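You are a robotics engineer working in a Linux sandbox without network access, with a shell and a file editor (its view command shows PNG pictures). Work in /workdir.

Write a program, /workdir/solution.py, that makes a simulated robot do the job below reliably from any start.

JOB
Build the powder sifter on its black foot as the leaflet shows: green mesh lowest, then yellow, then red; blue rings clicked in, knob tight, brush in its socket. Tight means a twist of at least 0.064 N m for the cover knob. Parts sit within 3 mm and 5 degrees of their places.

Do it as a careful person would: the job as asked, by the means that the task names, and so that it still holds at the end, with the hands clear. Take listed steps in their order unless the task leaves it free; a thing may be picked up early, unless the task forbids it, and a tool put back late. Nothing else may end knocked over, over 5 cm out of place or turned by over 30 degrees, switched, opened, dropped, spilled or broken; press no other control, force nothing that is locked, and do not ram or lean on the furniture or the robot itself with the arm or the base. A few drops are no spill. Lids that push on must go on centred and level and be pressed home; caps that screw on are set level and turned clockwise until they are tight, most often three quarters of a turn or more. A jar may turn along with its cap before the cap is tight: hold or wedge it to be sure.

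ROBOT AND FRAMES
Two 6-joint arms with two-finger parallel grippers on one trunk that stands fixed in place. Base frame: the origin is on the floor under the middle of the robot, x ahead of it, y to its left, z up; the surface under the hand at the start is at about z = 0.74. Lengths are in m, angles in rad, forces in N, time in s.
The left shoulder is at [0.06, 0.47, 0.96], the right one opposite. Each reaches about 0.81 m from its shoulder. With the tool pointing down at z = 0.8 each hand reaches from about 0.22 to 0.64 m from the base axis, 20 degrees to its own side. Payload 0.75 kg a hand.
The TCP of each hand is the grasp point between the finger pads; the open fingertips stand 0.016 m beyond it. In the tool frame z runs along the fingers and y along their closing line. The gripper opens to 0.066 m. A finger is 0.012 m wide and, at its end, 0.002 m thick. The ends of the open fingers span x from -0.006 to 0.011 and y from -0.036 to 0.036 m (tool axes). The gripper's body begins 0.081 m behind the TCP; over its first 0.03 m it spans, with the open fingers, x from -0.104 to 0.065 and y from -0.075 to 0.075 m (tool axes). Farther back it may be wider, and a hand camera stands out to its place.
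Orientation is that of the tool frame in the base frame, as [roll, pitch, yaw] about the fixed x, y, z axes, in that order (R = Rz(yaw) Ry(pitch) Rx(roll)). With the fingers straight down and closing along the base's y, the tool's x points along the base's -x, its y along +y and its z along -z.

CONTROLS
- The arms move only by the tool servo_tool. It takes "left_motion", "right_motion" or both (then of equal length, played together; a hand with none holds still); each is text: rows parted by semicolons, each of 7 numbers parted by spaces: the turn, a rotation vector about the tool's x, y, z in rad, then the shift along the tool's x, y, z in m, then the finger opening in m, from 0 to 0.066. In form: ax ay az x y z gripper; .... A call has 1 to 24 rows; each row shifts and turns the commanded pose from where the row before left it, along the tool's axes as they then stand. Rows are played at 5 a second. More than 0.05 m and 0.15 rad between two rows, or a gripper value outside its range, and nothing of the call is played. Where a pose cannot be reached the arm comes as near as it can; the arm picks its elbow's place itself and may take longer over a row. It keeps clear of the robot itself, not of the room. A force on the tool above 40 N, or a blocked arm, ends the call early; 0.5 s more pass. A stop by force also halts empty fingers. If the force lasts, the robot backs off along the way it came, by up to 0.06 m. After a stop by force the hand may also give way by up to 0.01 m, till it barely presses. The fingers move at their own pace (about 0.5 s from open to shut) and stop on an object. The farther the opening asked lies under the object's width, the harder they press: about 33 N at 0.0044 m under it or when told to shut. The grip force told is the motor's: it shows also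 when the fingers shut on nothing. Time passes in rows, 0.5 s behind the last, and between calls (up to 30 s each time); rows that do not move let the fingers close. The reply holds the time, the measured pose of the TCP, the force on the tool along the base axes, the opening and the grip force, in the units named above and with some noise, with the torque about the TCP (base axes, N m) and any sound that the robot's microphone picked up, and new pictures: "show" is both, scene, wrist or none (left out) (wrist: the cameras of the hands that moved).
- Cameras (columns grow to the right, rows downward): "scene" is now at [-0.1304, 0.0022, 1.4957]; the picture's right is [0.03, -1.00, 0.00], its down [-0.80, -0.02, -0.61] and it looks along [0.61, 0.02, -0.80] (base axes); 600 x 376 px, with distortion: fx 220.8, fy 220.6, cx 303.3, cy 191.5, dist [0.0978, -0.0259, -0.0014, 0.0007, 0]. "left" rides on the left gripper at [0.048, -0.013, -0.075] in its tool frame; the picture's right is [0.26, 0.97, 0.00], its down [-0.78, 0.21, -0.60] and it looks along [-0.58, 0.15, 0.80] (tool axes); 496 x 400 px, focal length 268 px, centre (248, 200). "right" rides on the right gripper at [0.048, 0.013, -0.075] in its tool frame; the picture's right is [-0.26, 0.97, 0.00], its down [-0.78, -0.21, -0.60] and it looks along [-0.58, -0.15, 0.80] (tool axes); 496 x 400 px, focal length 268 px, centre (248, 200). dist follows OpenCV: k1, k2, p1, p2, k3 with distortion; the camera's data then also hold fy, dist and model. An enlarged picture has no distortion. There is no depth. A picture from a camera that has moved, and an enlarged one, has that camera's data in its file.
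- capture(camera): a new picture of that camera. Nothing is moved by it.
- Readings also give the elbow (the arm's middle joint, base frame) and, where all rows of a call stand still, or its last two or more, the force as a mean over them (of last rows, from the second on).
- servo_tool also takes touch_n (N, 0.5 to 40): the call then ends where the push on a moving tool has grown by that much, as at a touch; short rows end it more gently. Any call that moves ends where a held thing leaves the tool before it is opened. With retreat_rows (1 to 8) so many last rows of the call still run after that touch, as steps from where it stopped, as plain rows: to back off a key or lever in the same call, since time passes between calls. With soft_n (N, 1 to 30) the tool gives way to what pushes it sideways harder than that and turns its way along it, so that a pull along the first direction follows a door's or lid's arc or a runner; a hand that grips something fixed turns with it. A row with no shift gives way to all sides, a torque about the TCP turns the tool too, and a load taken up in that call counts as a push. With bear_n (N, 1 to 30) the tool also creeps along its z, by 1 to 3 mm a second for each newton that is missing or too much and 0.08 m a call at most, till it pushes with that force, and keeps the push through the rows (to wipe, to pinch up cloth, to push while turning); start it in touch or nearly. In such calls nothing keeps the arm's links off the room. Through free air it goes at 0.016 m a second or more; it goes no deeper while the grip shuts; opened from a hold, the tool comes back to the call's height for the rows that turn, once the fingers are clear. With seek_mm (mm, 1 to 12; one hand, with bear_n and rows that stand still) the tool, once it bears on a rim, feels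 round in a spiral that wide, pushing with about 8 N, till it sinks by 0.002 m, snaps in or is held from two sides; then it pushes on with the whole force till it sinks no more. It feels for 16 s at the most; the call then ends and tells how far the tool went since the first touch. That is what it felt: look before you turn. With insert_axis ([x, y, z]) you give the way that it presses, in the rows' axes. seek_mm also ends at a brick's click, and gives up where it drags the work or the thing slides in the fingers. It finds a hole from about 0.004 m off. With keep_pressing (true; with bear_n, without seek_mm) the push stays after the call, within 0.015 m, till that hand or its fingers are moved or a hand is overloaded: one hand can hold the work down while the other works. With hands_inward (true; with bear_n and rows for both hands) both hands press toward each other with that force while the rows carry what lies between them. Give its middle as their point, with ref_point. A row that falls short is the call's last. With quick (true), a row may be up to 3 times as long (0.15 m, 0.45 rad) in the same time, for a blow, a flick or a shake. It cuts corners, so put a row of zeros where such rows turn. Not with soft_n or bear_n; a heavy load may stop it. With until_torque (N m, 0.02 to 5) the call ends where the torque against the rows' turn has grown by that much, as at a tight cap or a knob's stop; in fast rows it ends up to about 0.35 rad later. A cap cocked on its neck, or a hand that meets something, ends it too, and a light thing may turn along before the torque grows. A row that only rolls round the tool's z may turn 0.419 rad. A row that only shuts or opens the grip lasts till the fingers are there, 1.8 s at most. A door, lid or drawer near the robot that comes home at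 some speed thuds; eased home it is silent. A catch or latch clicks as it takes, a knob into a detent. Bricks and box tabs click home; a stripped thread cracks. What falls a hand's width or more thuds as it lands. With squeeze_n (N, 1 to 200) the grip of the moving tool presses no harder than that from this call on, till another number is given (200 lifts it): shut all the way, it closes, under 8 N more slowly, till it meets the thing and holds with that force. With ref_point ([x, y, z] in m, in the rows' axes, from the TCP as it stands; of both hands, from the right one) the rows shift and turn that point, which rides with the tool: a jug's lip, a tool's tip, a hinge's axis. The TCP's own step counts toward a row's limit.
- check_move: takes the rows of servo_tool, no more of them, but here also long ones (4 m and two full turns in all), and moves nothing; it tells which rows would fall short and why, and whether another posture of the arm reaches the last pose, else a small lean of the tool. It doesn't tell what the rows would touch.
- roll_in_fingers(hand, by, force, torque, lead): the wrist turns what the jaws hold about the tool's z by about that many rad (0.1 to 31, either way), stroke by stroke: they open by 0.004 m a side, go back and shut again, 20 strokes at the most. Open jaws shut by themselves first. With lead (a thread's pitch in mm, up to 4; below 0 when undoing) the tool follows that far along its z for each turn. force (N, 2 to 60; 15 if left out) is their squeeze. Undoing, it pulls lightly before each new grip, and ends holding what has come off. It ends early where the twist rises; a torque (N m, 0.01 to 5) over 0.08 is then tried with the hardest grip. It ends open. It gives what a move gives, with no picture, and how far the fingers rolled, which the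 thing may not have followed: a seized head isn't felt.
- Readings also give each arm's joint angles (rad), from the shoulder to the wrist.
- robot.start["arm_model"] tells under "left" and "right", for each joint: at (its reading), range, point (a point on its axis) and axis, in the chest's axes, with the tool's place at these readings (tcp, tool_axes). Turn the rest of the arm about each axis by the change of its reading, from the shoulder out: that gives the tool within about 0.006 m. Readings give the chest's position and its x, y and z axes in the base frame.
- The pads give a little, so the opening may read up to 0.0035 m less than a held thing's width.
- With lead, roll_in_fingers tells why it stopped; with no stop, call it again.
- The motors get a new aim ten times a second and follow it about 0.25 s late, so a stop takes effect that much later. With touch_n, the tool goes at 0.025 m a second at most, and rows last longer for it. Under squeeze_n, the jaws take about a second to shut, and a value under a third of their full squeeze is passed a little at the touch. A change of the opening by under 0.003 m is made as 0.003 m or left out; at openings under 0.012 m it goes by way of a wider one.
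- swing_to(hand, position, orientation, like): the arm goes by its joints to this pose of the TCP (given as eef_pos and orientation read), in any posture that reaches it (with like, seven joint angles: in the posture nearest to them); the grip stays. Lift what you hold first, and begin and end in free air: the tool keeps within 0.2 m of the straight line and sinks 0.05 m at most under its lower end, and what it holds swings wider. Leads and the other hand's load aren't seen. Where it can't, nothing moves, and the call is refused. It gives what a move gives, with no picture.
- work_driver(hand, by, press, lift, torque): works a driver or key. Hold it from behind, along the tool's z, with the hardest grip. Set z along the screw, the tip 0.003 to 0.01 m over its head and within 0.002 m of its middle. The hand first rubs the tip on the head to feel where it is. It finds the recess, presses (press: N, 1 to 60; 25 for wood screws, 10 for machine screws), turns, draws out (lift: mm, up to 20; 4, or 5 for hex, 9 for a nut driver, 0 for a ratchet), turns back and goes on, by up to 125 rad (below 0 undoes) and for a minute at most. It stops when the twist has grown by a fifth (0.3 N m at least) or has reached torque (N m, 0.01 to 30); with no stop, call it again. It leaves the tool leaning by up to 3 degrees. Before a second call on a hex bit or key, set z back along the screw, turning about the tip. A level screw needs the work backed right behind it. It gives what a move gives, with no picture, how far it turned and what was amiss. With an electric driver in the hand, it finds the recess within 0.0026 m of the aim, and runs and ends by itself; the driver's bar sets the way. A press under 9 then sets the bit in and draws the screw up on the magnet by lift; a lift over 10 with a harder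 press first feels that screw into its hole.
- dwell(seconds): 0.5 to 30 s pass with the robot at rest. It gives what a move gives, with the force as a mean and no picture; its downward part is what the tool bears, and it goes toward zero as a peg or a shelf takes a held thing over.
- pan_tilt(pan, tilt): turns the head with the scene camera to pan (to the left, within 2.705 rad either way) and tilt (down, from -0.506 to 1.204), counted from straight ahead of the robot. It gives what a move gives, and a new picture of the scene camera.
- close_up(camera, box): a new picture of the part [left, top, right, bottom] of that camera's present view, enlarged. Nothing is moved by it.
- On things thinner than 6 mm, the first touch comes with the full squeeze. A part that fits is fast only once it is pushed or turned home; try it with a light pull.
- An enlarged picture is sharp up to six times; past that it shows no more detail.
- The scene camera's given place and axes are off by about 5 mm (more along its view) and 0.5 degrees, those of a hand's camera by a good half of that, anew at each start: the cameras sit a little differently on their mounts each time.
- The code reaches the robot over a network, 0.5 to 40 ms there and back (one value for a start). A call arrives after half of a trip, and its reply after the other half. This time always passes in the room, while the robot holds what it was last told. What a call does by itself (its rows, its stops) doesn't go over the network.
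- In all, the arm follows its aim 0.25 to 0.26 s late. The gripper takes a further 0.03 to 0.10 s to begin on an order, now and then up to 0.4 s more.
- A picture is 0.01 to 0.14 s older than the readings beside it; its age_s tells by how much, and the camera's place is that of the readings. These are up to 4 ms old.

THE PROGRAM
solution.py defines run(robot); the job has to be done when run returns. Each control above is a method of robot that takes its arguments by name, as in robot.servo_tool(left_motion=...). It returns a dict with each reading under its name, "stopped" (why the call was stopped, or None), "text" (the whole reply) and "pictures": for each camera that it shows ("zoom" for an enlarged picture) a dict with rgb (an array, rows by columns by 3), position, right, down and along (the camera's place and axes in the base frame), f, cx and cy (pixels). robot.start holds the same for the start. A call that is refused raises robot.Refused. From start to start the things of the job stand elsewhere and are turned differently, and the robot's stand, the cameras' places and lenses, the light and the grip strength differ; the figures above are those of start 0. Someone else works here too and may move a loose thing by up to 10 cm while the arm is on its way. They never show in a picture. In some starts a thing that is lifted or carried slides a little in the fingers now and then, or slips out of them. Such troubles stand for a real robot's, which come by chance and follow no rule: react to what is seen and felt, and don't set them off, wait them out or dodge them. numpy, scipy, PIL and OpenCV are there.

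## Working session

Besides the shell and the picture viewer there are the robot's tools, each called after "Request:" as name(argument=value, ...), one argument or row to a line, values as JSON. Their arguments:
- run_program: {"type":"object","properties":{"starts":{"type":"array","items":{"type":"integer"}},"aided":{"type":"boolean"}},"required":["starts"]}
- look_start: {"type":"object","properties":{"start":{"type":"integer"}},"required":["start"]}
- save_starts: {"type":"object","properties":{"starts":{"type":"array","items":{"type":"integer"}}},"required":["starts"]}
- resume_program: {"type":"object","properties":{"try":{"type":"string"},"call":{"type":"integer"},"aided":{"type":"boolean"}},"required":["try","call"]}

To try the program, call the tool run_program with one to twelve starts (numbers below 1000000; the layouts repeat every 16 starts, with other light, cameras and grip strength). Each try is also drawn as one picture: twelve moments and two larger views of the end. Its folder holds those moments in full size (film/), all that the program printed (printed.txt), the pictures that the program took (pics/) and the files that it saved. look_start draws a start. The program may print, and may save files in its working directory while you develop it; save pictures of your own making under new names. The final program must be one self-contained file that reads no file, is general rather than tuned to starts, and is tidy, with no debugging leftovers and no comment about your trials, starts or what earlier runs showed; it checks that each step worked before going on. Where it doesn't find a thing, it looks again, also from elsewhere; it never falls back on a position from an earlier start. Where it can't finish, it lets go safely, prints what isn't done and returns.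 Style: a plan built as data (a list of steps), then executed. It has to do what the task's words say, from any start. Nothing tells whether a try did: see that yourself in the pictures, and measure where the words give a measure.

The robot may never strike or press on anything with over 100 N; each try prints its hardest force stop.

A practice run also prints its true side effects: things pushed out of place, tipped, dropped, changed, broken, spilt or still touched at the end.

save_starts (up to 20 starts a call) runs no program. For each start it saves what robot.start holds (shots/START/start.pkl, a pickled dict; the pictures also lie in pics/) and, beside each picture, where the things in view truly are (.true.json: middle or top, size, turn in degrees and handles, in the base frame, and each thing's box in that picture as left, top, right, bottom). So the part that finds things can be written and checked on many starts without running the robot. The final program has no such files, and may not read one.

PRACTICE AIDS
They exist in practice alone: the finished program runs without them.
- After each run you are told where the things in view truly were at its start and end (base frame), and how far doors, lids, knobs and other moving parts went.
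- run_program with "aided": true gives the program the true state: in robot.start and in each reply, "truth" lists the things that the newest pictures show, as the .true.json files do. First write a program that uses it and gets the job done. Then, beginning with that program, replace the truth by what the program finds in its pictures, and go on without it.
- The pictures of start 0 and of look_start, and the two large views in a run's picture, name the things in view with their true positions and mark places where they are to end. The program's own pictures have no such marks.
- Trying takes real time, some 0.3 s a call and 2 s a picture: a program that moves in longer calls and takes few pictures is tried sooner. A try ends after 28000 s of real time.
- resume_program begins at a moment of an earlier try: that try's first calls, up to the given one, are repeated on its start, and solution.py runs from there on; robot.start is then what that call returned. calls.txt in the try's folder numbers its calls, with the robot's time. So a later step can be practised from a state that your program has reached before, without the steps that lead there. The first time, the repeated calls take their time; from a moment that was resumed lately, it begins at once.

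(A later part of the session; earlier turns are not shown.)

```bash
cd /workdir/dev; sed -n 260,520p src/g_work.py; cat src/z_main.py; cat dbg.py state.py x9_body.py x10.py build.py
```

```text
        error = np.mean(errors, axis=0)
        self.scene_error += error - nearer
        for thing in self.built + self.loose:
            thing.pose = thing.pose.shifted(-error)
        for eye in self.watchers.values():
            eye.anchor = eye.anchor.shifted(-error)

    def look_for(self, kind):
        """Surveys the board anew, and then with the hands' cameras till a part of the kind is found."""
        view = self.overview()
        self.loose = []
        self.loose = survey(view, self.missing(), self.built)
        for arm in self.arms.values():
            for lookout in lookouts(arm, self.built[0].pose.p):
                if any(thing.kind == kind for thing in self.loose):
                    return
                self.travel(arm, lookout)
                self.loose += search(self.rig.look(arm.side), [kind], self.built + self.loose)
        if not any(thing.kind == kind for thing in self.loose):
            raise Setback('the %s is nowhere to be seen' % kind[0].name)

    def sight(self, arm, shape, guess, reach, tilt):
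        """Where the hand's own camera finds a part, by that hand's readings."""
        found = find(shape, guess, self.rig.look(arm.side, around(guess, shape.radius + reach, 0, shape.height)), reach, tilt)
        if found.score < 0.36:
            raise Lost('the %s is not where it was' % shape.name)
        return found.pose

    # ------------------------------------------------------------------ picking

    def carries(self, step, things, seat):
        """The ways to take one of the things to the seat in one hand: cost, thing, arm and grasp."""
        below = [thing for thing in self.built if thing.shape is not SOCKET and step.shape is not BRUSH]
        ways = [(np.inf, None, None, None)]
        for arm in self.arms.values():
            for lean, side in step.grips():
                cost = best_put(arm, step.shape, seat, step.depth + HOVER, lean, side, self.space(below))[0]
                cost += 1.5 * lean + (0.8 if side * arm.model.shoulder[1] < 0 else 0)
                for thing in things if cost < np.inf else ():
                    more, grasp = best_pick(arm, thing, lean, side, self.space([thing]))
                    ways.append((cost + more, thing, arm, grasp))
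        return ways

    def free_spots(self, thing):
        """Poses on the board, near the foot, at which there is ample room for the thing."""
        spots = self.built[0].pose.p + [(x, y, 0) for x in (-0.14, -0.08, -0.02, 0.04) for y in np.arange(-5, 6) * 0.05]
        gaps = self.space([thing]).gaps(spots) - thing.shape.bulk[:, 0].max()
        return [Pose(spot) for spot, gap in zip(spots, gaps) if gap > min(0.025, gaps.max() - 0.005)]

    def relay_spot(self, step, thing, arm, grasp):
        """The best spot to set the thing down on for a better carry: cost of both moves, pose and grasp."""
        space, options = self.space([thing]), [(np.inf, None, None)]
        below = [part for part in self.built if part.shape is not SOCKET]
        onward = [(hand, lean, side, best_put(hand, step.shape, self.seat(step), step.depth + HOVER, lean, side, self.space(below))[0])
                  for hand in self.arms.values() for lean, side in step.grips()]
        onward = sorted((way for way in onward if way[3] < np.inf), key=lambda way: way[3] + 1.5 * way[1])[:3]
        for spot in self.free_spots(thing):
            cost, put = best_put(arm, step.shape, spot, HOVER, grasp.lean, grasp.side, space)
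            for hand, lean, side, more in onward if cost < np.inf else ():
                options.append((cost + more + best_pick(hand, Thing(step.shape, spot), lean, side, space)[0], spot, put))
        return min(options, key=lambda option: option[0])

    def choose(self, step):
        """The thing, arm and grasp to begin with, and whether they take it all the way to its seat."""
        things = [thing for thing in self.loose if thing.kind == step.kind]
        cost, *direct = min(self.carries(step, things, self.seat(step)), key=lambda way: way[0])
        log('choice', cost)  #DBG
        if cost < 4.5 or (cost < np.inf and step.shape is BRUSH):
            return (*direct, True)
        picks = [(*best_pick(arm, thing, lean, side, self.space([thing])), thing, arm)
                 for thing in things for arm in self.arms.values() for lean, side in step.grips(22 * DEG)]
        picks = sorted((pick for pick in picks if pick[0] < np.inf), key=lambda pick: pick[0] + 3 * abs(pick[1].lean - 22 * DEG))
        for more, grasp, thing, arm in picks[:4] if step.shape is not BRUSH else ():
            if more + self.relay_spot(step, thing, arm, grasp)[0] + 2 < cost:
                return thing, arm, grasp, False
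        if cost == np.inf:
            raise Lost('there is no way to take the %s' % step.name)
        return (*direct, True)

    def fetch(self, step):
        """Takes a part for the step in a grip that suits its seat, by way of the board if need be."""
        for _ in range(5):
            if not any(thing.kind == step.kind for thing in self.loose):
                self.look_for(step.kind)
            thing, arm, grasp, direct = self.choose(step)
            log('plan', arm.side, 'lean %.0f' % (grasp.lean / DEG), thing.pose.p, direct)  #DBG
            self.travel(arm, best_view(arm, thing, thing.pose * grasp.tool, self.space()))
            if arm.opening != thing.shape.opening:
                arm.grip(thing.shape.opening)
            before = thing.pose
            thing.pose = self.sight(arm, thing.shape, before, 0.03, (12 if thing.shape is SWEEPER else 5) * DEG)
            cost, grasp = best_pick(arm, thing, grasp.lean, grasp.side, self.space([thing]))
            if cost == np.inf or norm(thing.pose.axis - before.axis) > 8 * DEG:
                continue
            self.pick(arm, thing, grasp)
            if direct:
                return
            self.put_aside(step)
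        raise Setback('the %s could not be brought into a good grip' % step.name)

    def pick(self, arm, thing, grasp):
        """Brings the fingers over the thing, lowers them, grips and lifts."""
        shape, part = thing.shape, thing.pose
        gap = 0.015 if shape is BRUSH else max(shape.height - shape.pinch_height, 0.008) + 0.012
        over = arm.against_sag((part * grasp.tool).shifted(gap * part.axis))
        arm.swing(over.shifted(0.018 * part.axis), arm.joints)
        for _ in range(4):
            arm.come_down_to(over, part.axis)
            part = self.sight(arm, shape, part, 0.01, 2 * DEG)
            wanted = (part * grasp.tool).shifted(gap * part.axis)
            miss = wanted.p - arm.pose.p
            log('   miss', miss * 1e3, 'q', arm.joints)  #DBG
            if norm(np.cross(miss, part.axis)) < 1.6 * MM:
                break
            over = arm.aim.turned(rotvec(wanted.R @ arm.pose.R.T), arm.aim.p).shifted(miss)
        for left in (5 * MM, 0):
            miss = (part * grasp.tool).p - arm.pose.p
            down = min(miss @ part.axis + left, -0.1 * MM)
            arm.glide(arm.aim.shifted(down * part.axis + 0.5 * (miss - (miss @ part.axis) * part.axis)), step=0.005, touch_n=12)
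            if left:
                part = self.sight(arm, shape, part, 0.006, 1 * DEG)
        log('   at grasp', part.R.T @ (arm.pose.p - (part * grasp.tool).p) * 1e3, arm.read('wrist_force'))  #DBG
        arm.grip(0.0, 4)
        log('   width', arm.width)  #DBG
        if not max(0.6 * shape.thickness - 2.5 * MM, 0.5 * MM) < arm.width < shape.thickness + 3 * MM:
            arm.grip(shape.opening)
            raise Lost('the %s was missed' % shape.name)
        self.hold = Hold(arm, thing, grasp)
        self.loose.remove(thing)
        arm.rise(UP * (0.045 if shape is BRUSH else 0.03))
        self.hold.check()

    def put_aside(self, step):
        """Sets the held part down on the board, where it is easy to take again."""
        hold = self.hold
        arm, thing = hold.arm, hold.thing
        cost, spot, put = self.relay_spot(step, thing, arm, hold)
        if cost == np.inf:
            raise Setback('there is no room to set the %s down' % step.name)
        tool = spot * put.tool
        self.travel(arm, tool.shifted(0.045 * UP))
        hold.check()
        arm.come_down_to(arm.against_sag(tool.shifted(0.02 * UP)))
        arm.follow(arm.line(arm.aim, arm.aim.shifted(-0.035 * UP), 0.004), touch_n=4)
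        log('   aside', (arm.pose.p - tool.p) * 1e3, arm.read('wrist_force'))  #DBG
        thing.pose = Pose(np.append(hold.pose.p[:2], BOARD))
        self.loose.append(thing)
        self.let_go(0.0)

    def let_go(self, depth):
        arm, shape = self.hold.arm, self.hold.shape
        arm.grip(shape.thickness + 12 * MM)
        self.hold = None
        if shape is BRUSH:
            arm.glide(arm.aim.shifted(0.015 * UP).raised(-0.05), step=0.012)
        else:
            arm.rise(UP * (shape.height - shape.pinch_height + depth + 0.012))

    # ------------------------------------------------------------------ building

    def place(self, step):
        """Brings the held part over its seat, while the other hand's camera watches, and fits it."""
        hold, seat, base = self.hold, self.seat(step), self.topmost(step.base)
        arm, own = hold.arm, self.carriers[hold.arm.side]
        below = [thing for thing in self.built if thing.shape is not SOCKET and step.shape is not BRUSH]
        cost, put = best_put(arm, step.shape, seat, step.depth + HOVER, hold.lean, hold.side, self.space(below))
        if cost == np.inf:
            raise Setback('the %s is not held so that it reaches its seat' % step.name)
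        hover = seat.raised(step.depth + HOVER) * put.tool
        body = hand_points(step.shape.thickness)
        taken = np.vstack([pose.out(body) for pose in (seat * put.tool, hover, waiting_pose(hover))])
        bias = own.anchor.into(hover.p) - hover.p
        self.travel(arm, waiting_pose(hover).shifted(bias))
        hold.check()
        watcher = self.post(self.other(arm), seat.p + UP * (step.depth + 0.5 * step.shape.middle), taken)
        watcher.settle_on(self.topmost(step.landmark), base, as_hiders(self.built))
        hold.check()
        self.swing(arm, waiting_pose(hover).shifted(bias))
        arm.swing(arm.against_sag(hover.shifted(bias)))
        placing = Placing(step, base, hold, watcher, own, as_hiders(self.built))
        placing.lower()
        getattr(self, step.finish)(placing)
        self.swing(arm, waiting_pose(hover))

    def set_down(self, placing):
        self.let_go(placing.step.depth)

    def click_in(self, placing):
        """Presses a ring home with the holding hand on one side and the other hand's fingertips opposite."""
        arm, seat, height = placing.arm, placing.seat, placing.height
        other, eye = self.other(arm), placing.watcher
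        rests = {arm: placing.shift(UP * (1.5 * MM - height))}
        tool = placing.own.anchor * arm.pose
        inward = azimuth_of(tool.out(TIP) - seat.p)
        spot = RING.height * UP - 49.5 * MM * heading(inward)
        press = best_press(other, seat.p + spot, inward, self.space(self.built), tool.out(hand_points(arm.width)))
        post, hover = other.aim, (eye.anchor.inverse() * press).shifted(0.022 * UP)
        other.swing(other.against_sag(hover.raised(-0.07)))
        other.glide(other.against_sag(hover), step=0.02, opening=0.0)
        ring = eye.anchor.inverse() * seat.raised(height)
        for attempt in range(4):
            ring = self.sight(other, RING.in_fingers(seat.inverse() * tool, arm.width), ring, 0.02, 3 * DEG)
            miss = ring.out(spot) - other.pose.out(HEEL)
            log('   presser miss', miss * 1e3)  #DBG
            if attempt and norm(np.cross(miss, ring.axis)) < 2 * MM:
                break
            other.come_down_to(other.aim.shifted(miss + 0.008 * ring.axis))
            miss = -0.008 * ring.axis
        rests[other] = other.aim.shifted(miss + (1.5 * MM - height) * UP)
        self.rig.move({hand: [hand.aim.towards(rest, share) for share in (0.4, 0.7, 0.9, 1)] for hand, rest in rests.items()})
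        for force in (4, 7, 9, 11, 13, 15):
            aims = {hand: hand.pressing(rest, force) for hand, rest in rests.items()}
            self.rig.move({hand: [hand.aim.towards(aim, 0.5), aim, aim, aim] for hand, aim in aims.items()})
            log('   press', force, *[(h.side, h.pose.p * 1e3, h.read('wrist_force')) for h in rests])  #DBG
            snapped = 'snap' in self.rig.reading['text']
            if snapped:
                break
        self.rig.move({hand: [hand.aim.towards(rest, share) for share in (0.5, 1, 1)] for hand, rest in rests.items()})
        other.rise(0.015 * UP)
        other.glide(other.aim.raised(-0.07), step=0.025, opening=WIDE)
        other.swing(post)
        self.let_go(placing.step.depth)
        if not snapped:
            raise Setback('the ring did not click')

    def screw_on(self, placing):
        self.let_go(placing.step.depth)

    def inspect(self, step, watcher):
        """Where the watcher sees the step's part on the stack; None if it doesn't."""
        placed = Thing(step.shape, self.seat(step), step.colour)
        for reach, tilt in ((0.008, 3 * DEG), (0.03, 10 * DEG)):
            found = find(step.shape, placed.pose, watcher.look(reach + 2 * MM, placed), reach, tilt, as_hiders(self.built))
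            log('SEATED', step.shape.name, (found.pose.p - placed.pose.p) * 1e3, found.pose.axis[:2] / DEG, found.score)  #DBG
            if found.score > 0.36:
                return found.pose
        return None

    def carry_out(self, step):
        if self.hold is None:
            self.fetch(step)
        watcher = self.watchers[OTHER[self.hold.arm.side]]
        self.place(step)
        if step.shape is not RING:
            self.inspect(step, watcher)
        self.built.append(Thing(step.shape, self.seat(step), step.colour))
        self.left_to_do.remove(step)


# -------------------------------------------------------------------- plan

class Step:
    """One part to add, with lengths in mm.

    seat is the height of its underside over that of its base, depth the way from first touch down
    to the seat, play how far off the middle it may be lowered, and left the way left as it is let go.
    """

    def __init__(self, shape, base, seat, depth, play, left=1.5, finish='set_down', colour=None, least_lean=0,
                 landmark=None):
        self.shape, self.base, self.finish, self.colour = shape, base, finish, colour
        self.seat, self.depth, self.play, self.left = seat * MM, depth * MM, play * MM, left * MM
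        self.least_lean, self.landmark = least_lean * DEG, landmark or base
        self.slant = (1.3 if shape.radius > 0.03 else 2.5) * DEG
        self.kind = (shape, colour)
        self.name = ' '.join(filter(None, (colour, shape.name)))

    def grips(self, least_lean=None):
        """The leans of the tool and the sides of the part to choose from."""
        leans = LEANS[LEANS >= min(self.least_lean, least_lean or np.inf)]
        return [(lean, side) for lean in leans for side in ((-1, 1) if self.shape.pinch_radius else (0,))]


def sieve(colour, base, seat):
    return [Step(FRAME, base, seat, 7, 0.9),
            Step(MESH, FRAME, 25, 12, 0.7, colour=colour),
            Step(RING, FRAME, 29.7, 7.3, 0.8, left=2.5, finish='click_in'),
            Step(SWEEPER, MESH, 4, 18, 0.9, left=7, landmark=RING)]


PLAN = [Step(PAN, FOOT, 14.4, 8.3, 1.0),
        *sieve('green', PAN, 29), *sieve('yellow', RING, 12.3), *sieve('red', RING, 12.3),
        Step(COVER, RING, 13.3, 6, 0.9),
        Step(KNOB, COVER, 23, 11, 0.7, left=6, finish='screw_on', least_lean=35),
        Step(BRUSH, SOCKET, 0, 27, 1.0, left=6, least_lean=29, landmark=FOOT)]

import pickle, time
np.set_printoptions(precision=4, suppress=True, linewidth=220)
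REC = dict(views=[], fits=[], arm=[], calls=[])
STATE = dict(n=0, t=0, on=False, truth={})
def log(*a):
    if STATE['on']:
        with open('log.txt', 'a') as f:
            print('[%d %.0fs]' % (STATE['n'], STATE['t']), *a, file=f)
def pp(p): return (p.p.copy(), p.R.copy())
def record_view(rig, camera, view):
    if not STATE['on']: return
    view.id = len(REC['views'])
    cv2.imwrite('v%03d.png' % view.id, view.rgb[..., ::-1])
    REC['views'].append(dict(camera=camera, call=STATE['n'], pose=pp(view.pose), f=view.f, centre=view.centre, dist=view.dist, view=view,
        arms={s: (pp(a.pose), a.joints, a.width) for s, a in rig.arms.items()}, truth=rig.reading.get('truth')))
def record_fit(shape, guess, view, shift, tilt, hiders, r):
    if not STATE['on']: return
    REC['fits'].append(dict(shape=shape.name, guess=pp(guess), view=getattr(view, 'id', -1), shift=shift, tilt=tilt, hiders=[(s.name, pp(p)) for s, p in hiders], pose=pp(r.pose), score=r.score))
    log('   fit#%d v%d %s' % (len(REC['fits']) - 1, getattr(view, 'id', -1), shape.name), 'p', np.round(r.pose.p, 4), 'd', np.round((r.pose.p - guess.p) * 1e3, 1), 'ax', np.round(r.pose.axis[:2] / DEG, 1), 'sc %.2f n %d' % (r.score, r.count), 'err %.2f %.2f' % (norm(r.error[:3]) * 1e3, norm(r.error[3:]) / DEG))
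def record_arm(arm, kind):
    if not STATE['on']: return
    REC['arm'].append(dict(side=arm.side, kind=kind, call=STATE['n'], aim=pp(arm.aim), qa=arm.model.joints(arm.aim, arm.joints), q=arm.joints, pose=pp(arm.pose), force=arm.read('wrist_force'), torque=arm.read('ft_torque'), width=arm.width, stopped=arm.rig.reading['stopped']))
class Spy:
    def __init__(s, robot):
        s._r = robot; s.start = robot.start; s.Refused = robot.Refused; STATE['on'] = True
    def __getattr__(s, name):
        def f(**k):
            STATE['n'] += 1
            try: r = getattr(s._r, name)(**k)
            except s.Refused as e:
                log('REFUSED', name, e); raise
            STATE['t'] = r.get('t', STATE['t'])
            extra = [l for l in r['text'].split('\n') if not l.startswith(('t:', 'left_', 'right_', 'chest', 'head pan', 'stops so far')) and 'joints allow' not in l]
            if extra and name not in ('capture', 'close_up'): log('   TEXT', name, extra)
            for o in r.get('truth') or []: pass
            REC['calls'].append((name, k, {a: b for a, b in r.items() if a not in ('pictures', 'text')}))
            return r
        return f
def dump():
    for v in REC['views']:
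        if 'view' in v:
            b = v.pop('view').blinds
            if b: v['tool'] = pp(b[0][1])
    pickle.dump(REC, open('rec.pkl', 'wb'))
def spied(main):
    def run(robot):
        t = time.time()
        try: main(Spy(robot))
        except Exception:
            import traceback; log(traceback.format_exc()); print(traceback.format_exc()[-120:])
        finally:
            log('real time %.0f' % (time.time() - t)); dump()
    return run

def save_state(b, k):
    import pickle
    st = dict(k=k, scene_error=b.scene_error, call=STATE['n'], loose=[(t.shape.name, pp(t.pose), t.kind[1]) for t in b.loose], built=[(t.shape.name, pp(t.pose), t.kind[1]) for t in b.built],
              arms={s: (pp(a.aim), a.opening, pp(a.mount)) for s, a in b.arms.items()}, watchers={s: pp(e.anchor) for s, e in b.watchers.items()}, carriers={s: pp(e.anchor) for s, e in b.carriers.items()},
              model=b.rig.reading['arm_model'], cameras={c: {a: (x if a != 'rgb' else x.shape) for a, x in p.items()} for c, p in b.rig.cameras.items()})
    pickle.dump(st, open('state%02d.pkl' % k, 'wb'))
def restore(robot, blob):
    import pickle, base64
    st = pickle.loads(base64.b64decode(blob)); S = {s.name: s for s in (FOOT, SOCKET, PAN, FRAME, MESH, RING, SWEEPER, COVER, KNOB, BRUSH)}
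    robot.start = dict(robot.start, arm_model=st['model'], pictures={c: dict(p, rgb=np.zeros(p['rgb'], np.uint8)) for c, p in st['cameras'].items()})
    if 'left_eef_pos' not in robot.start: robot.start.update({k: v for k, v in robot.dwell(seconds=0.5).items() if k != 'pictures'})
    b = Builder(robot, PLAN[st['k']:]); b.scene_error = st['scene_error']
    b.loose = [Thing(S[n], Pose(*p), c) for n, p, c in st['loose']]; b.built = [Thing(S[n], Pose(*p), c) for n, p, c in st['built']]
    for s, a in b.arms.items():
        a.aim, a.opening, a.mount = Pose(*st['arms'][s][0]), st['arms'][s][1], Pose(*st['arms'][s][2])
        b.watchers[s].anchor = Pose(*st['watchers'][s]); b.carriers[s].anchor = Pose(*st['carriers'][s])
    return b, st['k']

def run(robot):
    b = Builder(robot, PLAN)
    b.get_bearings()
    log('found', [(t.shape.name, t.pose.p[:2]) for t in b.loose])
    for k, step in enumerate(PLAN):
        log('STEP', k, step.name); save_state(b, k)
        for attempt in range(4):
            try:
                b.carry_out(step); break
            except Setback as e:
                log('SETBACK', e)
                if attempt == 3: raise
                if b.hold and not b.hold.firm: b.hold = None
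                for arm in b.arms.values():
                    if arm.pose.p[2] < 1.02: arm.rise(0.035 * UP)
                if not b.hold: b.look_for(step.kind)
    for arm in b.arms.values(): b.park(arm)
def tr(b, names=('knob', 'cover')):
    for o in b.rig.reading.get('truth') or []:
        if not names or any(n in o['name'] for n in names): log('      T', {k: v for k, v in o.items() if k not in ('box', 'size', 'handles')})
def run(robot):
    b, k = restore(robot, BLOB)
    rig = b.rig
    cover, knob = b.topmost(COVER), b.topmost(KNOB)
    arm = min(b.arms.values(), key=lambda a: norm(a.model.shoulder - knob.pose.p))
    arm = min(b.arms.values(), key=lambda a: a.opening)
    rig.look('scene', around(b.built[0].pose, 0.1, 0, 0.22)); tr(b, ())
    own = b.carriers[arm.side]
    seat = own.anchor.inverse() * knob.pose.raised(0.005); seat = Pose.standing(seat.p, seat.axis)
    radial = azimuth_of(seat.p - arm.model.shoulder)
    options = []
    for lean in np.arange(24, 58, 3) * DEG:
        for half in np.arange(2, 7):
            az = radial - np.arange(-half, half + 1) * 7 * DEG
            poses = [seat * Grasp(KNOB, a, lean, 0).tool for a in az]
            qs = [arm.model.joints(p) for p in poses]
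            if all(q is not None and abs(q[4]) > 0.4 for q in qs) and min(arm.model.stretch(p) for p in poses) > 0.018:
                options.append((half - lean, lean, az))
    _, lean, az = max(options, key=lambda o: o[0])
    log('arm', arm.side, 'lean', lean / DEG, 'az', (az - radial) / DEG)
    grasps = [Grasp(KNOB, a, lean, 0).tool for a in az]
    poses = [seat * g for g in grasps]
    def aims(sense, lift=0.0):
        q = np.array([arm.solve(p.shifted(lift * UP)) for p in poses])
        d = np.tanh(np.gradient(q, axis=0) / 0.008) * sense
        return [arm.model.forward(a - arm.sag(a) + e * arm.FRICTION / 2) for a, e in zip(q, d)]
    N = len(az); mid = N // 2
    arm.grip(0.056, 2)
    arm.swing(arm.against_sag(poses[mid].shifted(0.04 * UP)))
    def see(guess):
        cg = guess.raised(-0.028)
        view = rig.look(arm.side, np.vstack([around(cg, 0.056, 0, 0.012), around(guess, 0.02, 0, 0.024)]))
        c = find(COVER, cg, view, 0.012, 2 * DEG, [(KNOB, guess)])
        kn = fit(KNOB, c.pose.raised(0.026), [view], np.array([1, 1, 3]) * MM, 0.1 * DEG)
        log('   knob on cover', c.pose.into(kn.pose.p) * 1e3, 'scores %.2f %.2f' % (c.score, kn.score))
        return Pose.standing(kn.pose.p, c.pose.axis)
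    K = see(seat); poses = [K * g for g in grasps]
    arm.glide(aims(-1)[mid], step=0.01)
    arm.follow(aims(-1)[mid::-1])
    for rnd in range(2):
        A = aims(1); new = list(poses)
        for i in range(N):
            arm.follow([A[i]])
            K = see(K); W = K * grasps[i]
            dp, dr = W.p - arm.pose.p, rotvec(W.R @ arm.pose.R.T)
            log('station', rnd, i, 'K', K.p * 1e3, K.axis[:2] / DEG, 'miss', dp * 1e3, dr / DEG, 'tq', arm.read('ft_torque'), arm.read('wrist_force'))
            new[i] = poses[i].turned(dr * [1, 1, 0], poses[i].p).shifted(dp)
        poses = new
        arm.follow(aims(-1)[::-1])
    tr(b)
    for stroke in range(12):
        A = aims(1)
        arm.follow(A[:2])
        arm.grip(0.0, 4, squeeze_n=15)
        P = [arm.pressing(a, 8) for a in A]
        w = arm.width
        arm.follow([A[1].towards(P[1], 0.6)] + P[2:])
        log('stroke', stroke, 'w %.1f %.1f' % (w * 1e3, arm.width * 1e3), 'tq', arm.read('ft_torque'), arm.read('wrist_force'), 'lag', (arm.pose.p - (K * grasps[-1]).p) * 1e3, rotvec(arm.pose.R @ (K * grasps[-1]).R.T) / DEG)
        arm.follow([A[-1]]); arm.grip(0.04, 2)
        K1 = see(K); tr(b)
        dz = K1.p[2] - K.p[2]
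        log('   moved', (K1.p - K.p) * 1e3)
        arm.follow(aims(-1)[::-1])
    arm.rise(0.04 * UP)
    rig.look('scene', around(b.built[0].pose, 0.1, 0, 0.22)); tr(b, ())
"""build.py final | dev [experiment.py] | lib"""
import sys,glob
def text(mode,extra=None):
    s=''.join(open(f).read() for f in sorted(glob.glob('/workdir/dev/src/*.py')))
    if mode=='final':
        return ''.join(l for l in s.splitlines(True) if '#DBG' not in l).rstrip()+'\n'
    s+=open('/workdir/dev/dbg.py').read()
    if extra: s+=open(extra).read()
    if mode=='dev': s+='\nrun = spied(run)\n'
    return s
if __name__=='__main__':
    open('/workdir/solution.py','w').write(text(*sys.argv[1:]))
```

```bash
cd /workdir; ls; ls tries 2>/dev/null | tail -30; cat dev/lg.py dev/truthy.py dev/lib.py; du -sh .
```

```text
dev
pics
runs
shots
solution.py
start0
"""lg.py RUN [from_call [to_call]] : the log with only the best fit of each view"""
import sys,re
L=open(f'/workdir/runs/{sys.argv[1]}/log.txt').read().split('\n')
a=int(sys.argv[2]) if len(sys.argv)>2 else 0; b=int(sys.argv[3]) if len(sys.argv)>3 else 10**9
out=[];last=None;n=0
for l in L:
    m=re.match(r'\[(\d+) ',l)
    if m: n=int(m.group(1))
    if not a<=n<=b: continue
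    l=re.sub(r'\s+',' ',l).replace('[ ','[').replace(' ]',']')
    l=re.sub(r'(-?\d+\.\d\d)\d+(?=[ \]])',lambda m:m.group(0) if abs(float(m.group(0)))<1.0 and 'fit#' in l else m.group(1),l)
    f=re.search(r'fit#\d+ (v\d+ \w+).* sc ([\d.]+) n (\d+)',l)
    if f:
        s=float(f.group(2))*int(f.group(3))**.5
        if last and last[0]==f.group(1):
            if s>last[1]: out[-1]=l; last=(f.group(1),s)
            continue
        last=(f.group(1),s)
    else: last=None
    out.append(l)
print('\n'.join(x[:230] for x in out))
NAMES = {'pan': PAN, 'frame': FRAME, 'mesh': MESH, 'ring': RING, 'sweeper': SWEEPER, 'cover knob': KNOB, 'sifter cover': COVER, 'brush': BRUSH}
def truth_things(truth):
    out = []
    for o in truth:
        shape = [s for k, s in NAMES.items() if k in o['name']][0]
        p = np.array(o['centre']); axis = UP
        if o['tilt'] > 3: axis = UP * np.cos(o['tilt'] * DEG) + np.array([0, np.sign(p[1]), 0]) * np.sin(o['tilt'] * DEG)
        out.append(Thing(shape, Pose.standing(p - axis * shape.height / 2, axis), o['name'].split()[0] if shape is MESH else None))
    return out
def truth_start(b, truth):
    b.loose = truth_things(truth)
    X, Y = [t for t in b.loose if t.shape is BRUSH][0].pose.p[:2] - [0, .391]
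    foot = Pose([X - .057, Y, BOARD])
    b.built = [Thing(FOOT, foot), Thing(SOCKET, foot.shifted([-.081, 0, .0144]))]
import sys; sys.path.insert(0,'/workdir/dev')
import build as _b
exec(compile(_b.text('lib'),'lib_src','exec'))
def load(run):
    return pickle.load(open(f'/workdir/runs/{run}/rec.pkl','rb'))
def getview(run,rec,i):
    d=rec['views'][i]; v=View.__new__(View); v.rgb=cv2.imread(f'/workdir/runs/{run}/v%03d.png'%i)[...,::-1].copy(); v.size=np.array(v.rgb.shape[1::-1])
    v.pose=Pose(*d['pose']); v.f=d['f']; v.centre=d['centre']; v.dist=d['dist']; v.blinds=[(NOTHING.in_fingers(HERE,d['arms'][d['camera']][2]),Pose(*d['tool']))] if 'tool' in d else []; v.camera=d['camera']; v.id=i
    return v
def draw(view,items,k=1,hiders=(),label=None,gamma=1.0):
    im=cv2.resize(view.rgb,None,fx=k,fy=k,interpolation=cv2.INTER_CUBIC)
    if gamma!=1: im=(255*(im/255.)**gamma).astype(np.uint8)
    for j,(shape,pose) in enumerate(items):
        for u in view.project(outline(shape,pose,view,hiders)[0]):
            x,y=int(round((u[0]+.5)*k-.5)),int(round((u[1]+.5)*k-.5))
            im[max(y,0):y+2,max(x,0):x+2]=[(255,0,255),(0,255,255),(255,255,0),(0,255,0)][j%4]
    if getattr(view,'camera','hand')!='scene': im=im[::-1,::-1].copy()
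    if label: cv2.putText(im,label,(4,14),0,0.5,(0,255,0),1)
    return im
def sheet(ims,cols=4,name='m'):
    H=max(i.shape[0] for i in ims);W=max(i.shape[1] for i in ims)
    M=np.zeros((H*((len(ims)+cols-1)//cols),W*min(cols,len(ims)),3),np.uint8)
    for k,i in enumerate(ims): M[k//cols*H:k//cols*H+i.shape[0],k%cols*W:k%cols*W+i.shape[1]]=i
    cv2.imwrite(f'/workdir/pics/{name}.png',M[...,::-1])
1.3G	.
```

```bash
cd /workdir; ls runs; ls runs/017* | grep -v '^v[0-9]' | head -80; df -h . | tail -1; cat dev/t24.py
```

```text
001_start0
003_start0
004_start0
005_start0
006_start0
007_start0
007_start10
007_start5
007_start8
008_start0
008_start5
008_start6
009_start0
009_start1
009_start6
009_start9
010_start1
010_start6
011_start1
011_start6
012_start10
012_start6
013_start10
014_start10
014_start6
015_start6
016_start0
016_start1
016_start2
016_start3
016_start4
016_start5
017_start0
017_start2
017_start6
017_start8
018_start8
runs/017_start0:
calls.txt
film
film.png
log.txt
pics
printed.txt
rec.pkl
solution.py
state00.pkl
state01.pkl
state02.pkl
state03.pkl
state04.pkl
state05.pkl
state06.pkl
state07.pkl
state08.pkl
state09.pkl
state10.pkl
state11.pkl
state12.pkl
state13.pkl

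runs/017_start2:
calls.txt
film
film.png
log.txt
pics
printed.txt
rec.pkl
solution.py
state00.pkl
state01.pkl
state02.pkl
state03.pkl
state04.pkl
state05.pkl
state06.pkl
state07.pkl
state08.pkl
state09.pkl
state10.pkl

runs/017_start6:
calls.txt
film
film.png
log.txt
pics
printed.txt
rec.pkl
solution.py
state00.pkl
state01.pkl
state02.pkl
state03.pkl
state04.pkl
state05.pkl
state06.pkl
state07.pkl
state08.pkl
state09.pkl
state10.pkl
state11.pkl
state12.pkl
state13.pkl
state14.pkl
state15.pkl

runs/017_start8:
calls.txt
film
film.png
log.txt
pics
printed.txt
rec.pkl
solution.py
/dev/vda        252G  2.7G   79G   4% /
from t21 import *
for run in sys.argv[1:]:
    for rec,f,i,lean in pairs(run):
        if f['shape']!='sweeper': continue
        sh=S[f['shape']]; v,tool=ownview(run,rec,i)
        g=Grasp(sh,0,lean,0); nom=tool*g.tool.inverse()
        try: r=fit(sh,HERE,[v.within(nom)],np.array([3,.7,3])*MM,np.array([1.5,6])*DEG)
        except Setback as e: print(e); continue
        hid=[(S[n],Pose(*p)) for n,p in f['hiders']]
        ring=[p for s,p in hid if s is RING][-1]; base=[p for s,p in hid if s is MESH][-1]
        v.blinds.append((sh,nom*r.pose))
        a=find(RING,ring,v,0.02,4*DEG,apart(hid,Thing(RING,ring)))
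        ch=ring*Pose.standing(a.pose.p,a.pose.axis).inverse(); v=v.within(ch.inverse())
        b=fit(MESH,base,[v],np.array([1,1,.2])*MM,.1*DEG,apart(hid,Thing(MESH,base)))
        ch=base*Pose.standing(b.pose.p,b.pose.axis).inverse()*ch
        P=ch*nom*r.pose
        w=getview(run,rec,i+1); held=sh.in_fingers((nom*r.pose).inverse()*tool,rec['views'][i]['arms'][rec['views'][i]['camera']][2]+.002)
        try: q=find(held,P,w,0.008,2*DEG,hid)
        except Setback as e: print(e); continue
        s=unit(P.p-w.pose.p); d=q.pose.p-P.p; side=unit(np.cross(s,UP)); 
        print(run[4:],'v%d'%i,'%.0f'%(lean/DEG),'ring %.2f %d mesh %.2f'%(a.score,a.count,b.score),((b.pose.p-base.p)*1e3).round(1),'own',((P.p-base.p)*1e3).round(1),'| w %.2f'%q.score,(np.array([d@side,d@np.cross(side,s),d@s])*1e3).round(1),((q.pose.axis-P.axis)[:2]/DEG).round(1))
```

```bash
cd /workdir; cat runs/017_start6/printed.txt | head -80; cat dev/t21.py; cd dev; python lg.py 017_start6 | grep -E "STEP|SEATED|SETBACK" | head -60
```

```text
from t20 import *
def ownview(run,rec,i):
    d=rec['views'][i]; v=getview(run,rec,i); st=pickle.load(open(f'/workdir/runs/{run}/state00.pkl','rb'))
    tool=v.pose*Pose(*st['arms'][d['camera']][2]).inverse(); v.blinds=[(v.blinds[0][0],tool)]
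    return v,tool
if __name__=='__main__':
  for run in sys.argv[1:]:
    for rec,f,i,lean in pairs(run):
        sh=S[f['shape']]; v,tool=ownview(run,rec,i)
        g=Grasp(sh,0,lean,0); nom=tool*g.tool.inverse()
        try: r=fit(sh,HERE,[v.within(nom)],np.array([3,.7,3])*MM,np.array([1.5,6])*DEG)
        except Setback as e: print(e); continue
        # tie
        mf=max((x for x in rec['fits'] if x['view']==i and x['shape']!=f['shape']),key=lambda x:x['score'])
        base=[Pose(*p) for n,p in f['hiders'] if n==mf['shape']][-1]
        ch=base*Pose.standing(mf['pose'][0],mf['pose'][1][:,2]).inverse()
        P=ch*nom*r.pose
        w=getview(run,rec,i+1); held=sh.in_fingers((nom*r.pose).inverse()*tool,rec['views'][i]['arms'][rec['views'][i]['camera']][2]+.002)
        hid=[(S[n],Pose(*p)) for n,p in f['hiders']]
        try: q=find(held,P,w,0.008,2*DEG,hid)
        except Setback as e: print(e); continue
        s=unit(P.p-w.pose.p); d=q.pose.p-P.p; side=unit(np.cross(s,UP)); 
        print(run[4:],'v%d'%i,sh.name,'%.0f'%(lean/DEG),(r.pose.p*1e3).round(1),(r.pose.axis[:2]/DEG).round(1),'sc %.2f'%r.score,'own',((P.p-base.p)*1e3).round(1),'| w sc %.2f'%q.score,'d side,up,along',(np.array([d@side,d@np.cross(side,s),d@s])*1e3).round(1),((q.pose.axis-P.axis)[:2]/DEG).round(1),'| old',((f['pose'][0]-base.p)*1e3).round(1))
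[23 19s] STEP 0 pan
[58 57s] SEATED pan [0.40 0.00 -0.66] [0.15 0.01] 0.6603730971354133
[58 57s] STEP 1 frame
[91 99s] SEATED frame [0.39 -1.42 -0.35] [0.03 0.02] 0.6471318253904413
[91 99s] STEP 2 green mesh
[129 147s] SEATED mesh [-0.13 -0.86 -1.10] [0.05 -0.15] 0.5557797114872712
[129 147s] STEP 3 ring
[177 209s] STEP 4 sweeper
[221 249s] SEATED sweeper [-1.80 3.18 0.76] [0.22 -0.26] 0.5742354525031552
[221 249s] STEP 5 frame
[254 287s] SEATED frame [0.77 -1.02 0.19] [-0.03 0.02] 0.7244636473409827
[254 287s] STEP 6 yellow mesh
[293 336s] SEATED mesh [0.12 -0.30 -0.85] [-0.00 -0.09] 0.7518987883452077
[293 336s] STEP 7 ring
[340 395s] STEP 8 sweeper
[377 434s] SEATED sweeper [-0.34 1.88 -0.49] [-0.40 -1.19] 0.6033367027653461
[377 434s] STEP 9 frame
[409 472s] SEATED frame [-0.18 0.01 0.19] [-0.13 0.17] 0.705146059325226
[409 472s] STEP 10 red mesh
[450 522s] SEATED mesh [0.12 -2.10 -0.66] [-0.05 0.00] 0.6389289846888706
[450 522s] STEP 11 ring
[498 582s] STEP 12 sweeper
[564 644s] SEATED sweeper [0.73 1.46 0.59] [-0.23 -1.15] 0.6066973773267365
[564 644s] STEP 13 cover
[594 678s] SEATED cover [0.03 0.00 -0.77] [-0.06 -0.09] 0.5885673177043264
[594 678s] STEP 14 knob
[635 725s] SEATED knob [1.37 0.08 5.01] [0.26 -0.05] 0.611623639989694
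[635 725s] STEP 15 brush
[676 768s] SEATED brush [1.53 -1.41 1.33] [0.04 -0.61] 0.7175787444308569
```

View /workdir/runs/017_start6/film.png

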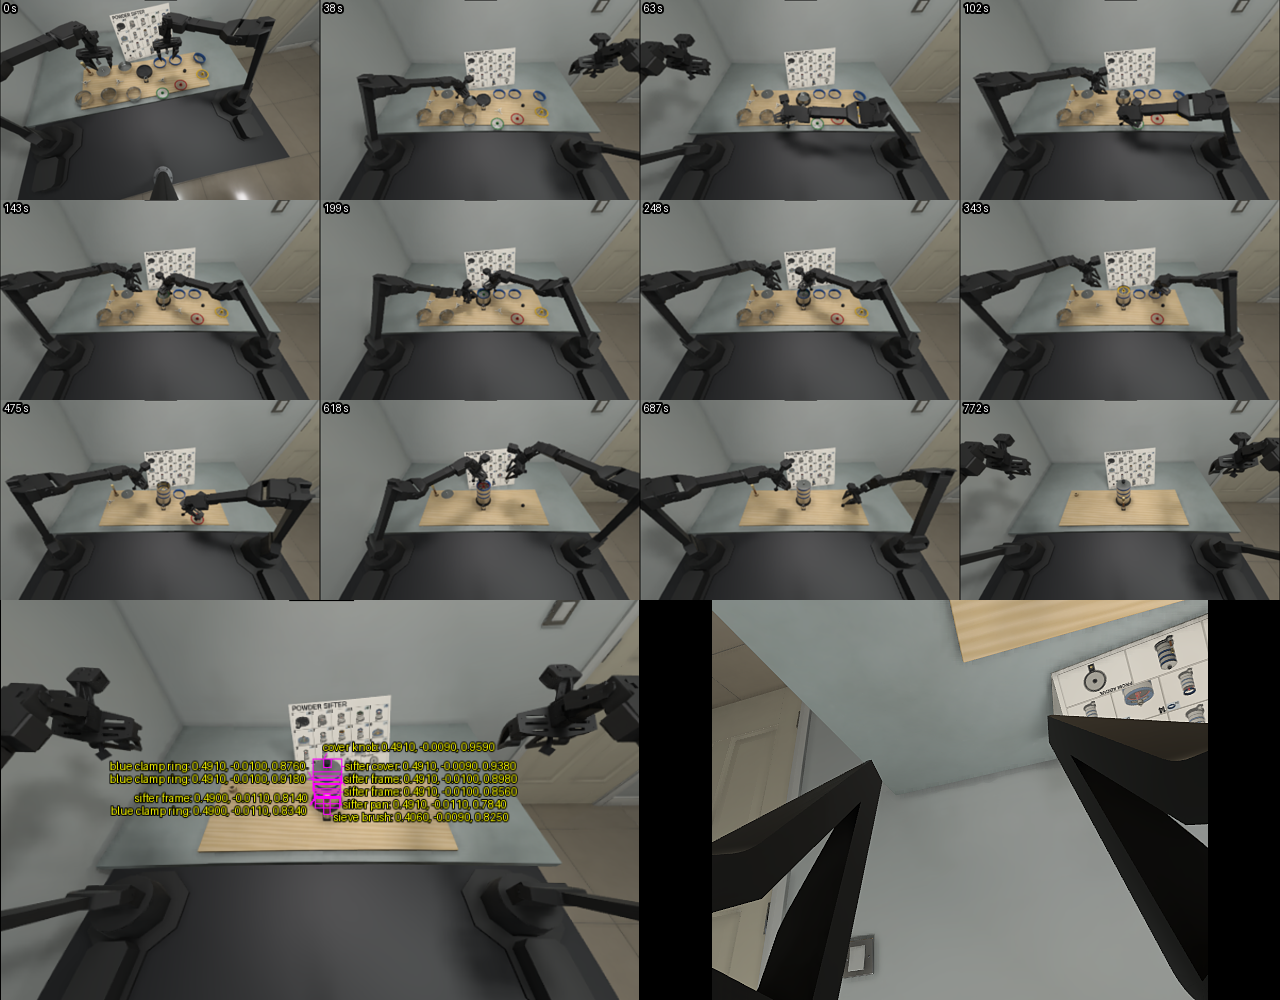

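```bash
cd /workdir/dev; python lg.py 017_start6 594 680 | grep -E "fit#|gap" | cut -c1-170 | head -60; grep -h "heard" ../runs/017_start*/log.txt | sed 's/.*TEXT//' | sort | uniq -c | sort -rn | head; grep -h "TEXT" ../runs/01[67]_start*/log.txt | sed 's/.*TEXT//' | sed -E 's/[0-9.]+/N/g' | cut -c1-200 | sort | uniq -c | sort -rn | head -20
```

```text
[594 678s] fit#453 v240 cover p [0.4896 -0.0025 0.9216] d [0.5 0.5 0.1] ax [-0.1 -0.1] sc 0.59 n 245 err 0.36 0.15
[597 683s] fit#454 v241 knob p [0.4357 -0.3127 0.7511] d [0.8 -2. -2.7] ax [-2.4 0.1] sc 0.64 n 172 err 0.40 0.44
[600 690s] fit#457 v242 knob p [0.426 -0.3173 0.7472] d [-0.1 -1.4 1.7] ax [0. 1.9] sc 0.58 n 299 err 0.11 0.17
[602 694s] fit#460 v243 knob p [0.4266 -0.3172 0.7474] d [0.1 0.3 0.3] ax [-0.1 2.] sc 0.51 n 307 err 0.12 0.19
[604 695s] fit#463 v244 knob p [0.4263 -0.317 0.7473] d [-0.3 0.2 -0.1] ax [-0. 2.] sc 0.57 n 337 err 0.08 0.12
[611 705s] fit#465 v245 cover p [0.488 -0.0061 0.9246] d [0.4 -0.4 -0.5] ax [-0.5 -0.1] sc 0.54 n 247 err 0.59 0.26
[612 705s] fit#468 v246 cover p [0.4893 -0.0017 0.9229] d [-0.3 0.8 0.5] ax [0.1 0.2] sc 0.61 n 279 err 0.34 0.14
[615 707s] fit#469 v247 cover p [0.4936 0.0012 0.9235] d [3.3 2.2 -0.1] ax [-0. -0.3] sc 0.59 n 133 err 0.46 0.38
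[616 707s] fit#472 v247 knob p [0.4858 -0.0075 0.9928] d [-0. -0.4 1.] ax [1.4 0.3] sc 0.52 n 185 err 0.14 0.50
[616 707s] gap [3.78 4.97 -47.39] tilt [1.40 0.33] [-8.7 -9.6 -3.5] w 24.8
[618 710s] fit#473 v249 cover p [0.4885 -0.0025 0.9227] d [0.2 -0.6 0.8] ax [0.1 -0.2] sc 0.63 n 155 err 0.20 0.20
[619 710s] fit#474 v249 knob p [0.49 0.0003 0.9715] d [-0.4 -0.3 0.] ax [-0.4 -0.2] sc 0.53 n 246 err 0.08 0.32
[619 710s] gap [-0.46 -2.83 -26.10] tilt [-0.38 -0.15] [1.4 2. 3.7] w 24.8
[621 714s] fit#475 v251 cover p [0.4891 -0.0024 0.9226] d [0.2 -0.8 0.1] ax [-0. -0.] sc 0.61 n 139 err 0.16 0.22
[622 714s] fit#476 v251 knob p [0.49 -0.0035 0.9596] d [-0. 0.1 -0.] ax [0. 0.2] sc 0.51 n 245 err 0.08 0.34
[622 714s] gap [-0.39 0.92 -14.22] tilt [0.03 0.22] [-2.8 -4.3 0.1] w 24.8
[624 717s] fit#477 v253 cover p [0.4895 -0.0024 0.9223] d [0.6 0.4 0.6] ax [-0. 0.] sc 0.63 n 138 err 0.17 0.22
[625 717s] fit#478 v253 knob p [0.4895 -0.0017 0.9615] d [-0. -0.2 0.1] ax [-0.2 0.4] sc 0.52 n 244 err 0.09 0.34
[625 717s] gap [0.08 -0.79 -16.09] tilt [-0.21 0.40] [0.8 1.3 3.4] w 24.8
[627 718s] fit#479 v255 cover p [0.4896 -0.0025 0.9223] d [0. 0. -0.1] ax [0. 0.2] sc 0.63 n 130 err 0.16 0.23
[628 718s] fit#480 v255 knob p [0.4905 -0.001 0.9552] d [0.4 0.3 -0.2] ax [-0.5 -0.2] sc 0.52 n 239 err 0.09 0.36
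[628 718s] gap [-0.90 -1.49 -9.82] tilt [-0.48 -0.24] [1.3 1.9 5.7] w 24.8
[630 719s] fit#481 v257 cover p [0.4903 -0.0013 0.9228] d [0.7 0. -0.6] ax [-0.1 -0.3] sc 0.65 n 120 err 0.15 0.24
[631 719s] fit#482 v257 knob p [0.4906 -0.0017 0.951] d [0.9 0.6 -0.3] ax [-0.2 -0.3] sc 0.51 n 235 err 0.09 0.38
[631 719s] gap [-1.03 -0.80 -5.62] tilt [-0.24 -0.30] [4.2 4.5 5.3] w 24.8
[635 725s] fit#483 v259 knob p [0.4909 -0.0024 0.9504] d [-0.7 2. 1.3] ax [0.3 -0.1] sc 0.61 n 210 err 0.52 0.32
[638 728s] fit#485 v260 brush p [0.5503 0.3829 0.758] d [-0.3 -0.3 -0.4] ax [0.4 0.5] sc 0.64 n 95 err 1.30 0.70
[641 732s] fit#489 v261 brush p [0.5508 0.3849 0.7548] d [-1.4 3.5 -6.7] ax [0.9 -0.5] sc 0.63 n 122 err 0.31 0.46
[643 735s] fit#491 v262 brush p [0.5508 0.3848 0.7547] d [0.1 -0.1 -0.1] ax [0.9 -0.7] sc 0.60 n 102 err 0.33 0.82
[645 736s] fit#494 v263 brush p [0.5508 0.3856 0.7547] d [-0. 0.8 -0.] ax [0.8 -1.1] sc 0.64 n 85 err 0.40 0.74
[654 751s] fit#497 v264 foot p [0.4874 -0.0016 0.7474] d [-3.1 10.4 4.5] ax [0. 1.] sc 0.54 n 206 err 0.43 0.50
[655 751s] fit#498 v265 foot p [0.4896 -0.0026 0.7523] d [-0.1 -4.4 -3.9] ax [-0. -0.1] sc 0.56 n 234 err 0.27 0.30
[656 751s] fit#499 v266 socket p [0.4063 -0.0015 0.7664] d [-2.4 4.6 0.] ax [0. -0.] sc 0.44 n 327 err 0.16 0.07
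[659 753s] fit#500 v267 socket p [0.4314 -0.0141 0.7822] d [1.5 0.8 2.6] ax [-3.6 -1.3] sc 0.17 n 87 err 3.32 3.61
[660 753s] fit#503 v268 brush p [0.4164 -0.0102 0.8307] d [6. -6.9 2.] ax [-3.5 -1.1] sc 0.70 n 62 err 1.37 0.77
[660 753s] gap [-7.80 4.10 -64.28] tilt [-3.49 -1.08] [-4.5 9.5 1.] w 12.7
[662 756s] fit#506 v269 socket p [0.4059 -0.0088 0.7671] d [-1.2 -0.2 2.2] ax [-0.1 -0.1] sc 0.66 n 93 err 1.16 1.23
[663 756s] fit#508 v269 brush p [0.4053 -0.0128 0.8077] d [-0.7 -0.5 0.3] ax [-0.4 1.1] sc 0.49 n 148 err 0.23 0.31
[663 756s] gap [3.33 6.67 -41.31] tilt [-0.40 1.05] [-0.8 -1. 2.8] w 12.7
[665 760s] fit#509 v271 socket p [0.4088 -0.0057 0.7668] d [-0.2 0.3 0.] ax [0.1 -0.1] sc 0.64 n 98 err 0.93 1.22
[666 760s] fit#511 v271 brush p [0.4098 -0.0063 0.7967] d [0.3 -0.2 -0.] ax [-0.6 0.4] sc 0.49 n 149 err 0.22 0.28
[666 760s] gap [-1.17 0.14 -30.27] tilt [-0.60 0.36] [-0.8 -0.9 2.2] w 12.7
[668 761s] fit#512 v273 socket p [0.4091 -0.0059 0.7662] d [0.5 0.3 -0.2] ax [-0.4 0.1] sc 0.65 n 103 err 0.82 1.13
[669 761s] fit#513 v273 brush p [0.4096 -0.0054 0.7901] d [0.1 -0. -0.] ax [-0.5 -0.] sc 0.50 n 147 err 0.22 0.28
[669 761s] gap [-1.00 -0.69 -23.67] tilt [-0.54 -0.02] [0.3 -1.3 3.4] w 12.7
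[671 763s] fit#514 v275 socket p [0.4093 -0.006 0.7657] d [0.7 0.2 -0.7] ax [-0.2 0.] sc 0.60 n 122 err 0.63 0.72
[672 763s] fit#515 v275 brush p [0.41 -0.0068 0.771] d [0.8 -1.4 -1.9] ax [-1.4 1.9] sc 0.48 n 143 err 0.19 0.28
[672 763s] gap [-1.40 0.66 -4.59] tilt [-1.35 1.89] [0.2 -1.6 3.1] w 12.7
[676 768s] fit#516 v277 brush p [0.4102 -0.0075 0.7677] d [1. -1.6 1.4] ax [0. -0.6] sc 0.72 n 108 err 1.12 0.63
     11  servo_tool ['heard: snap']
     11  servo_tool ['heard: snap']
      4  servo_tool ["left hand out of reach, approached as far as the arm can: row N (row N: the arm can't take that pose from this posture; short by N m and N rad)"]
      1  servo_tool ["stopped in row N (right hand): the force on the tool changed by as much as was asked; the commanded pose now lies on the row's line, as far along as the tool got"]
      1  servo_tool ["left hand out of reach, approached as far as the arm can: row N (row N: the arm can't take that pose from this posture; short by N m and N rad)", 'stopped in row N (left hand): the held 
```

```bash
cd /workdir/dev; grep -n "out of reach" ../runs/01[67]_start*/log.txt | cut -c1-420; grep -n -E "SETBACK|REFUSED" ../runs/01[67]_start*/log.txt | cut -c1-260
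```

```text
../runs/017_start0/log.txt:971:[798 876s]    TEXT servo_tool ["left hand out of reach, approached as far as the arm can: row 5 (row 5: the arm can't take that pose from this posture; short by 0.003 m and 0.052 rad)"]
../runs/017_start0/log.txt:974:[800 877s]    TEXT servo_tool ["left hand out of reach, approached as far as the arm can: row 3 (row 3: the arm can't take that pose from this posture; short by 0.016 m and 0.105 rad)"]
../runs/017_start0/log.txt:977:[802 878s]    TEXT servo_tool ["left hand out of reach, approached as far as the arm can: row 1 (row 1: the arm can't take that pose from this posture; short by 0.023 m and 0.035 rad)"]
../runs/017_start0/log.txt:980:[804 879s]    TEXT servo_tool ["left hand out of reach, approached as far as the arm can: row 1 (row 1: the arm can't take that pose from this posture; short by 0.022 m and 0.035 rad)"]
../runs/017_start0/log.txt:992:[814 888s]    TEXT servo_tool ["left hand out of reach, approached as far as the arm can: row 5 (row 5: the arm can't take that pose from this posture; short by 0.002 m and 0.052 rad)", 'stopped in row 5 (left hand): the held thing left the tool; the commanded pose is now the measured one']
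../runs/017_start0/log.txt:413:[280 295s] SETBACK the sweeper catches on the mesh
../runs/017_start0/log.txt:619:[483 524s] REFUSED swing_to it found no way there; nothing moved
../runs/017_start0/log.txt:897:[723 792s] SETBACK the cover catches on the ring
../runs/017_start0/log.txt:962:[788 866s] SETBACK the cover catches on the ring
../runs/017_start0/log.txt:983:[805 879s] SETBACK the left arm does not reach
../runs/017_start0/log.txt:993:[814 888s] SETBACK the left arm was stopped on its way
../runs/017_start2/log.txt:218:[95 109s] SETBACK the mesh is not where it was
../runs/017_start2/log.txt:435:[240 280s] REFUSED swing_to it found no way there; nothing moved
../runs/017_start2/log.txt:609:[412 488s] REFUSED swing_to it found no way there; nothing moved
../runs/017_start2/log.txt:643:[448 535s] REFUSED swing_to it found no way there; nothing moved
../runs/017_start2/log.txt:644:[449 535s] REFUSED swing_to it found no way there; nothing moved
../runs/017_start2/log.txt:645:[449 535s] SETBACK swing_to was refused: it found no way there; nothing moved
../runs/017_start2/log.txt:646:[451 536s] REFUSED swing_to it found no way there; nothing moved
../runs/017_start2/log.txt:647:[452 536s] REFUSED swing_to it found no way there; nothing moved
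../runs/017_start2/log.txt:648:[452 536s] SETBACK swing_to was refused: it found no way there; nothing moved
../runs/017_start2/log.txt:649:[454 538s] REFUSED swing_to it found no way there; nothing moved
../runs/017_start2/log.txt:650:[455 538s] REFUSED swing_to it found no way there; nothing moved
../runs/017_start2/log.txt:651:[455 538s] SETBACK swing_to was refused: it found no way there; nothing moved
../runs/017_start2/log.txt:652:[457 540s] REFUSED swing_to it found no way there; nothing moved
../runs/017_start2/log.txt:653:[458 540s] REFUSED swing_to it found no way there; nothing moved
../runs/017_start2/log.txt:654:[458 540s] SETBACK swing_to was refused: it found no way there; nothing moved
../runs/017_start8/log.txt:194:[65 75s] SETBACK the right arm was stopped on its way
../runs/017_start8/log.txt:483:[263 303s] REFUSED swing_to it found no way there; nothing moved
../runs/017_start8/log.txt:518:[301 348s] REFUSED swing_to it found no way there; nothing moved
../runs/017_start8/log.txt:691:[472 552s] REFUSED swing_to it found no way there; nothing moved
../runs/017_start8/log.txt:986:[749 871s] REFUSED swing_to it found no way there; nothing moved
```

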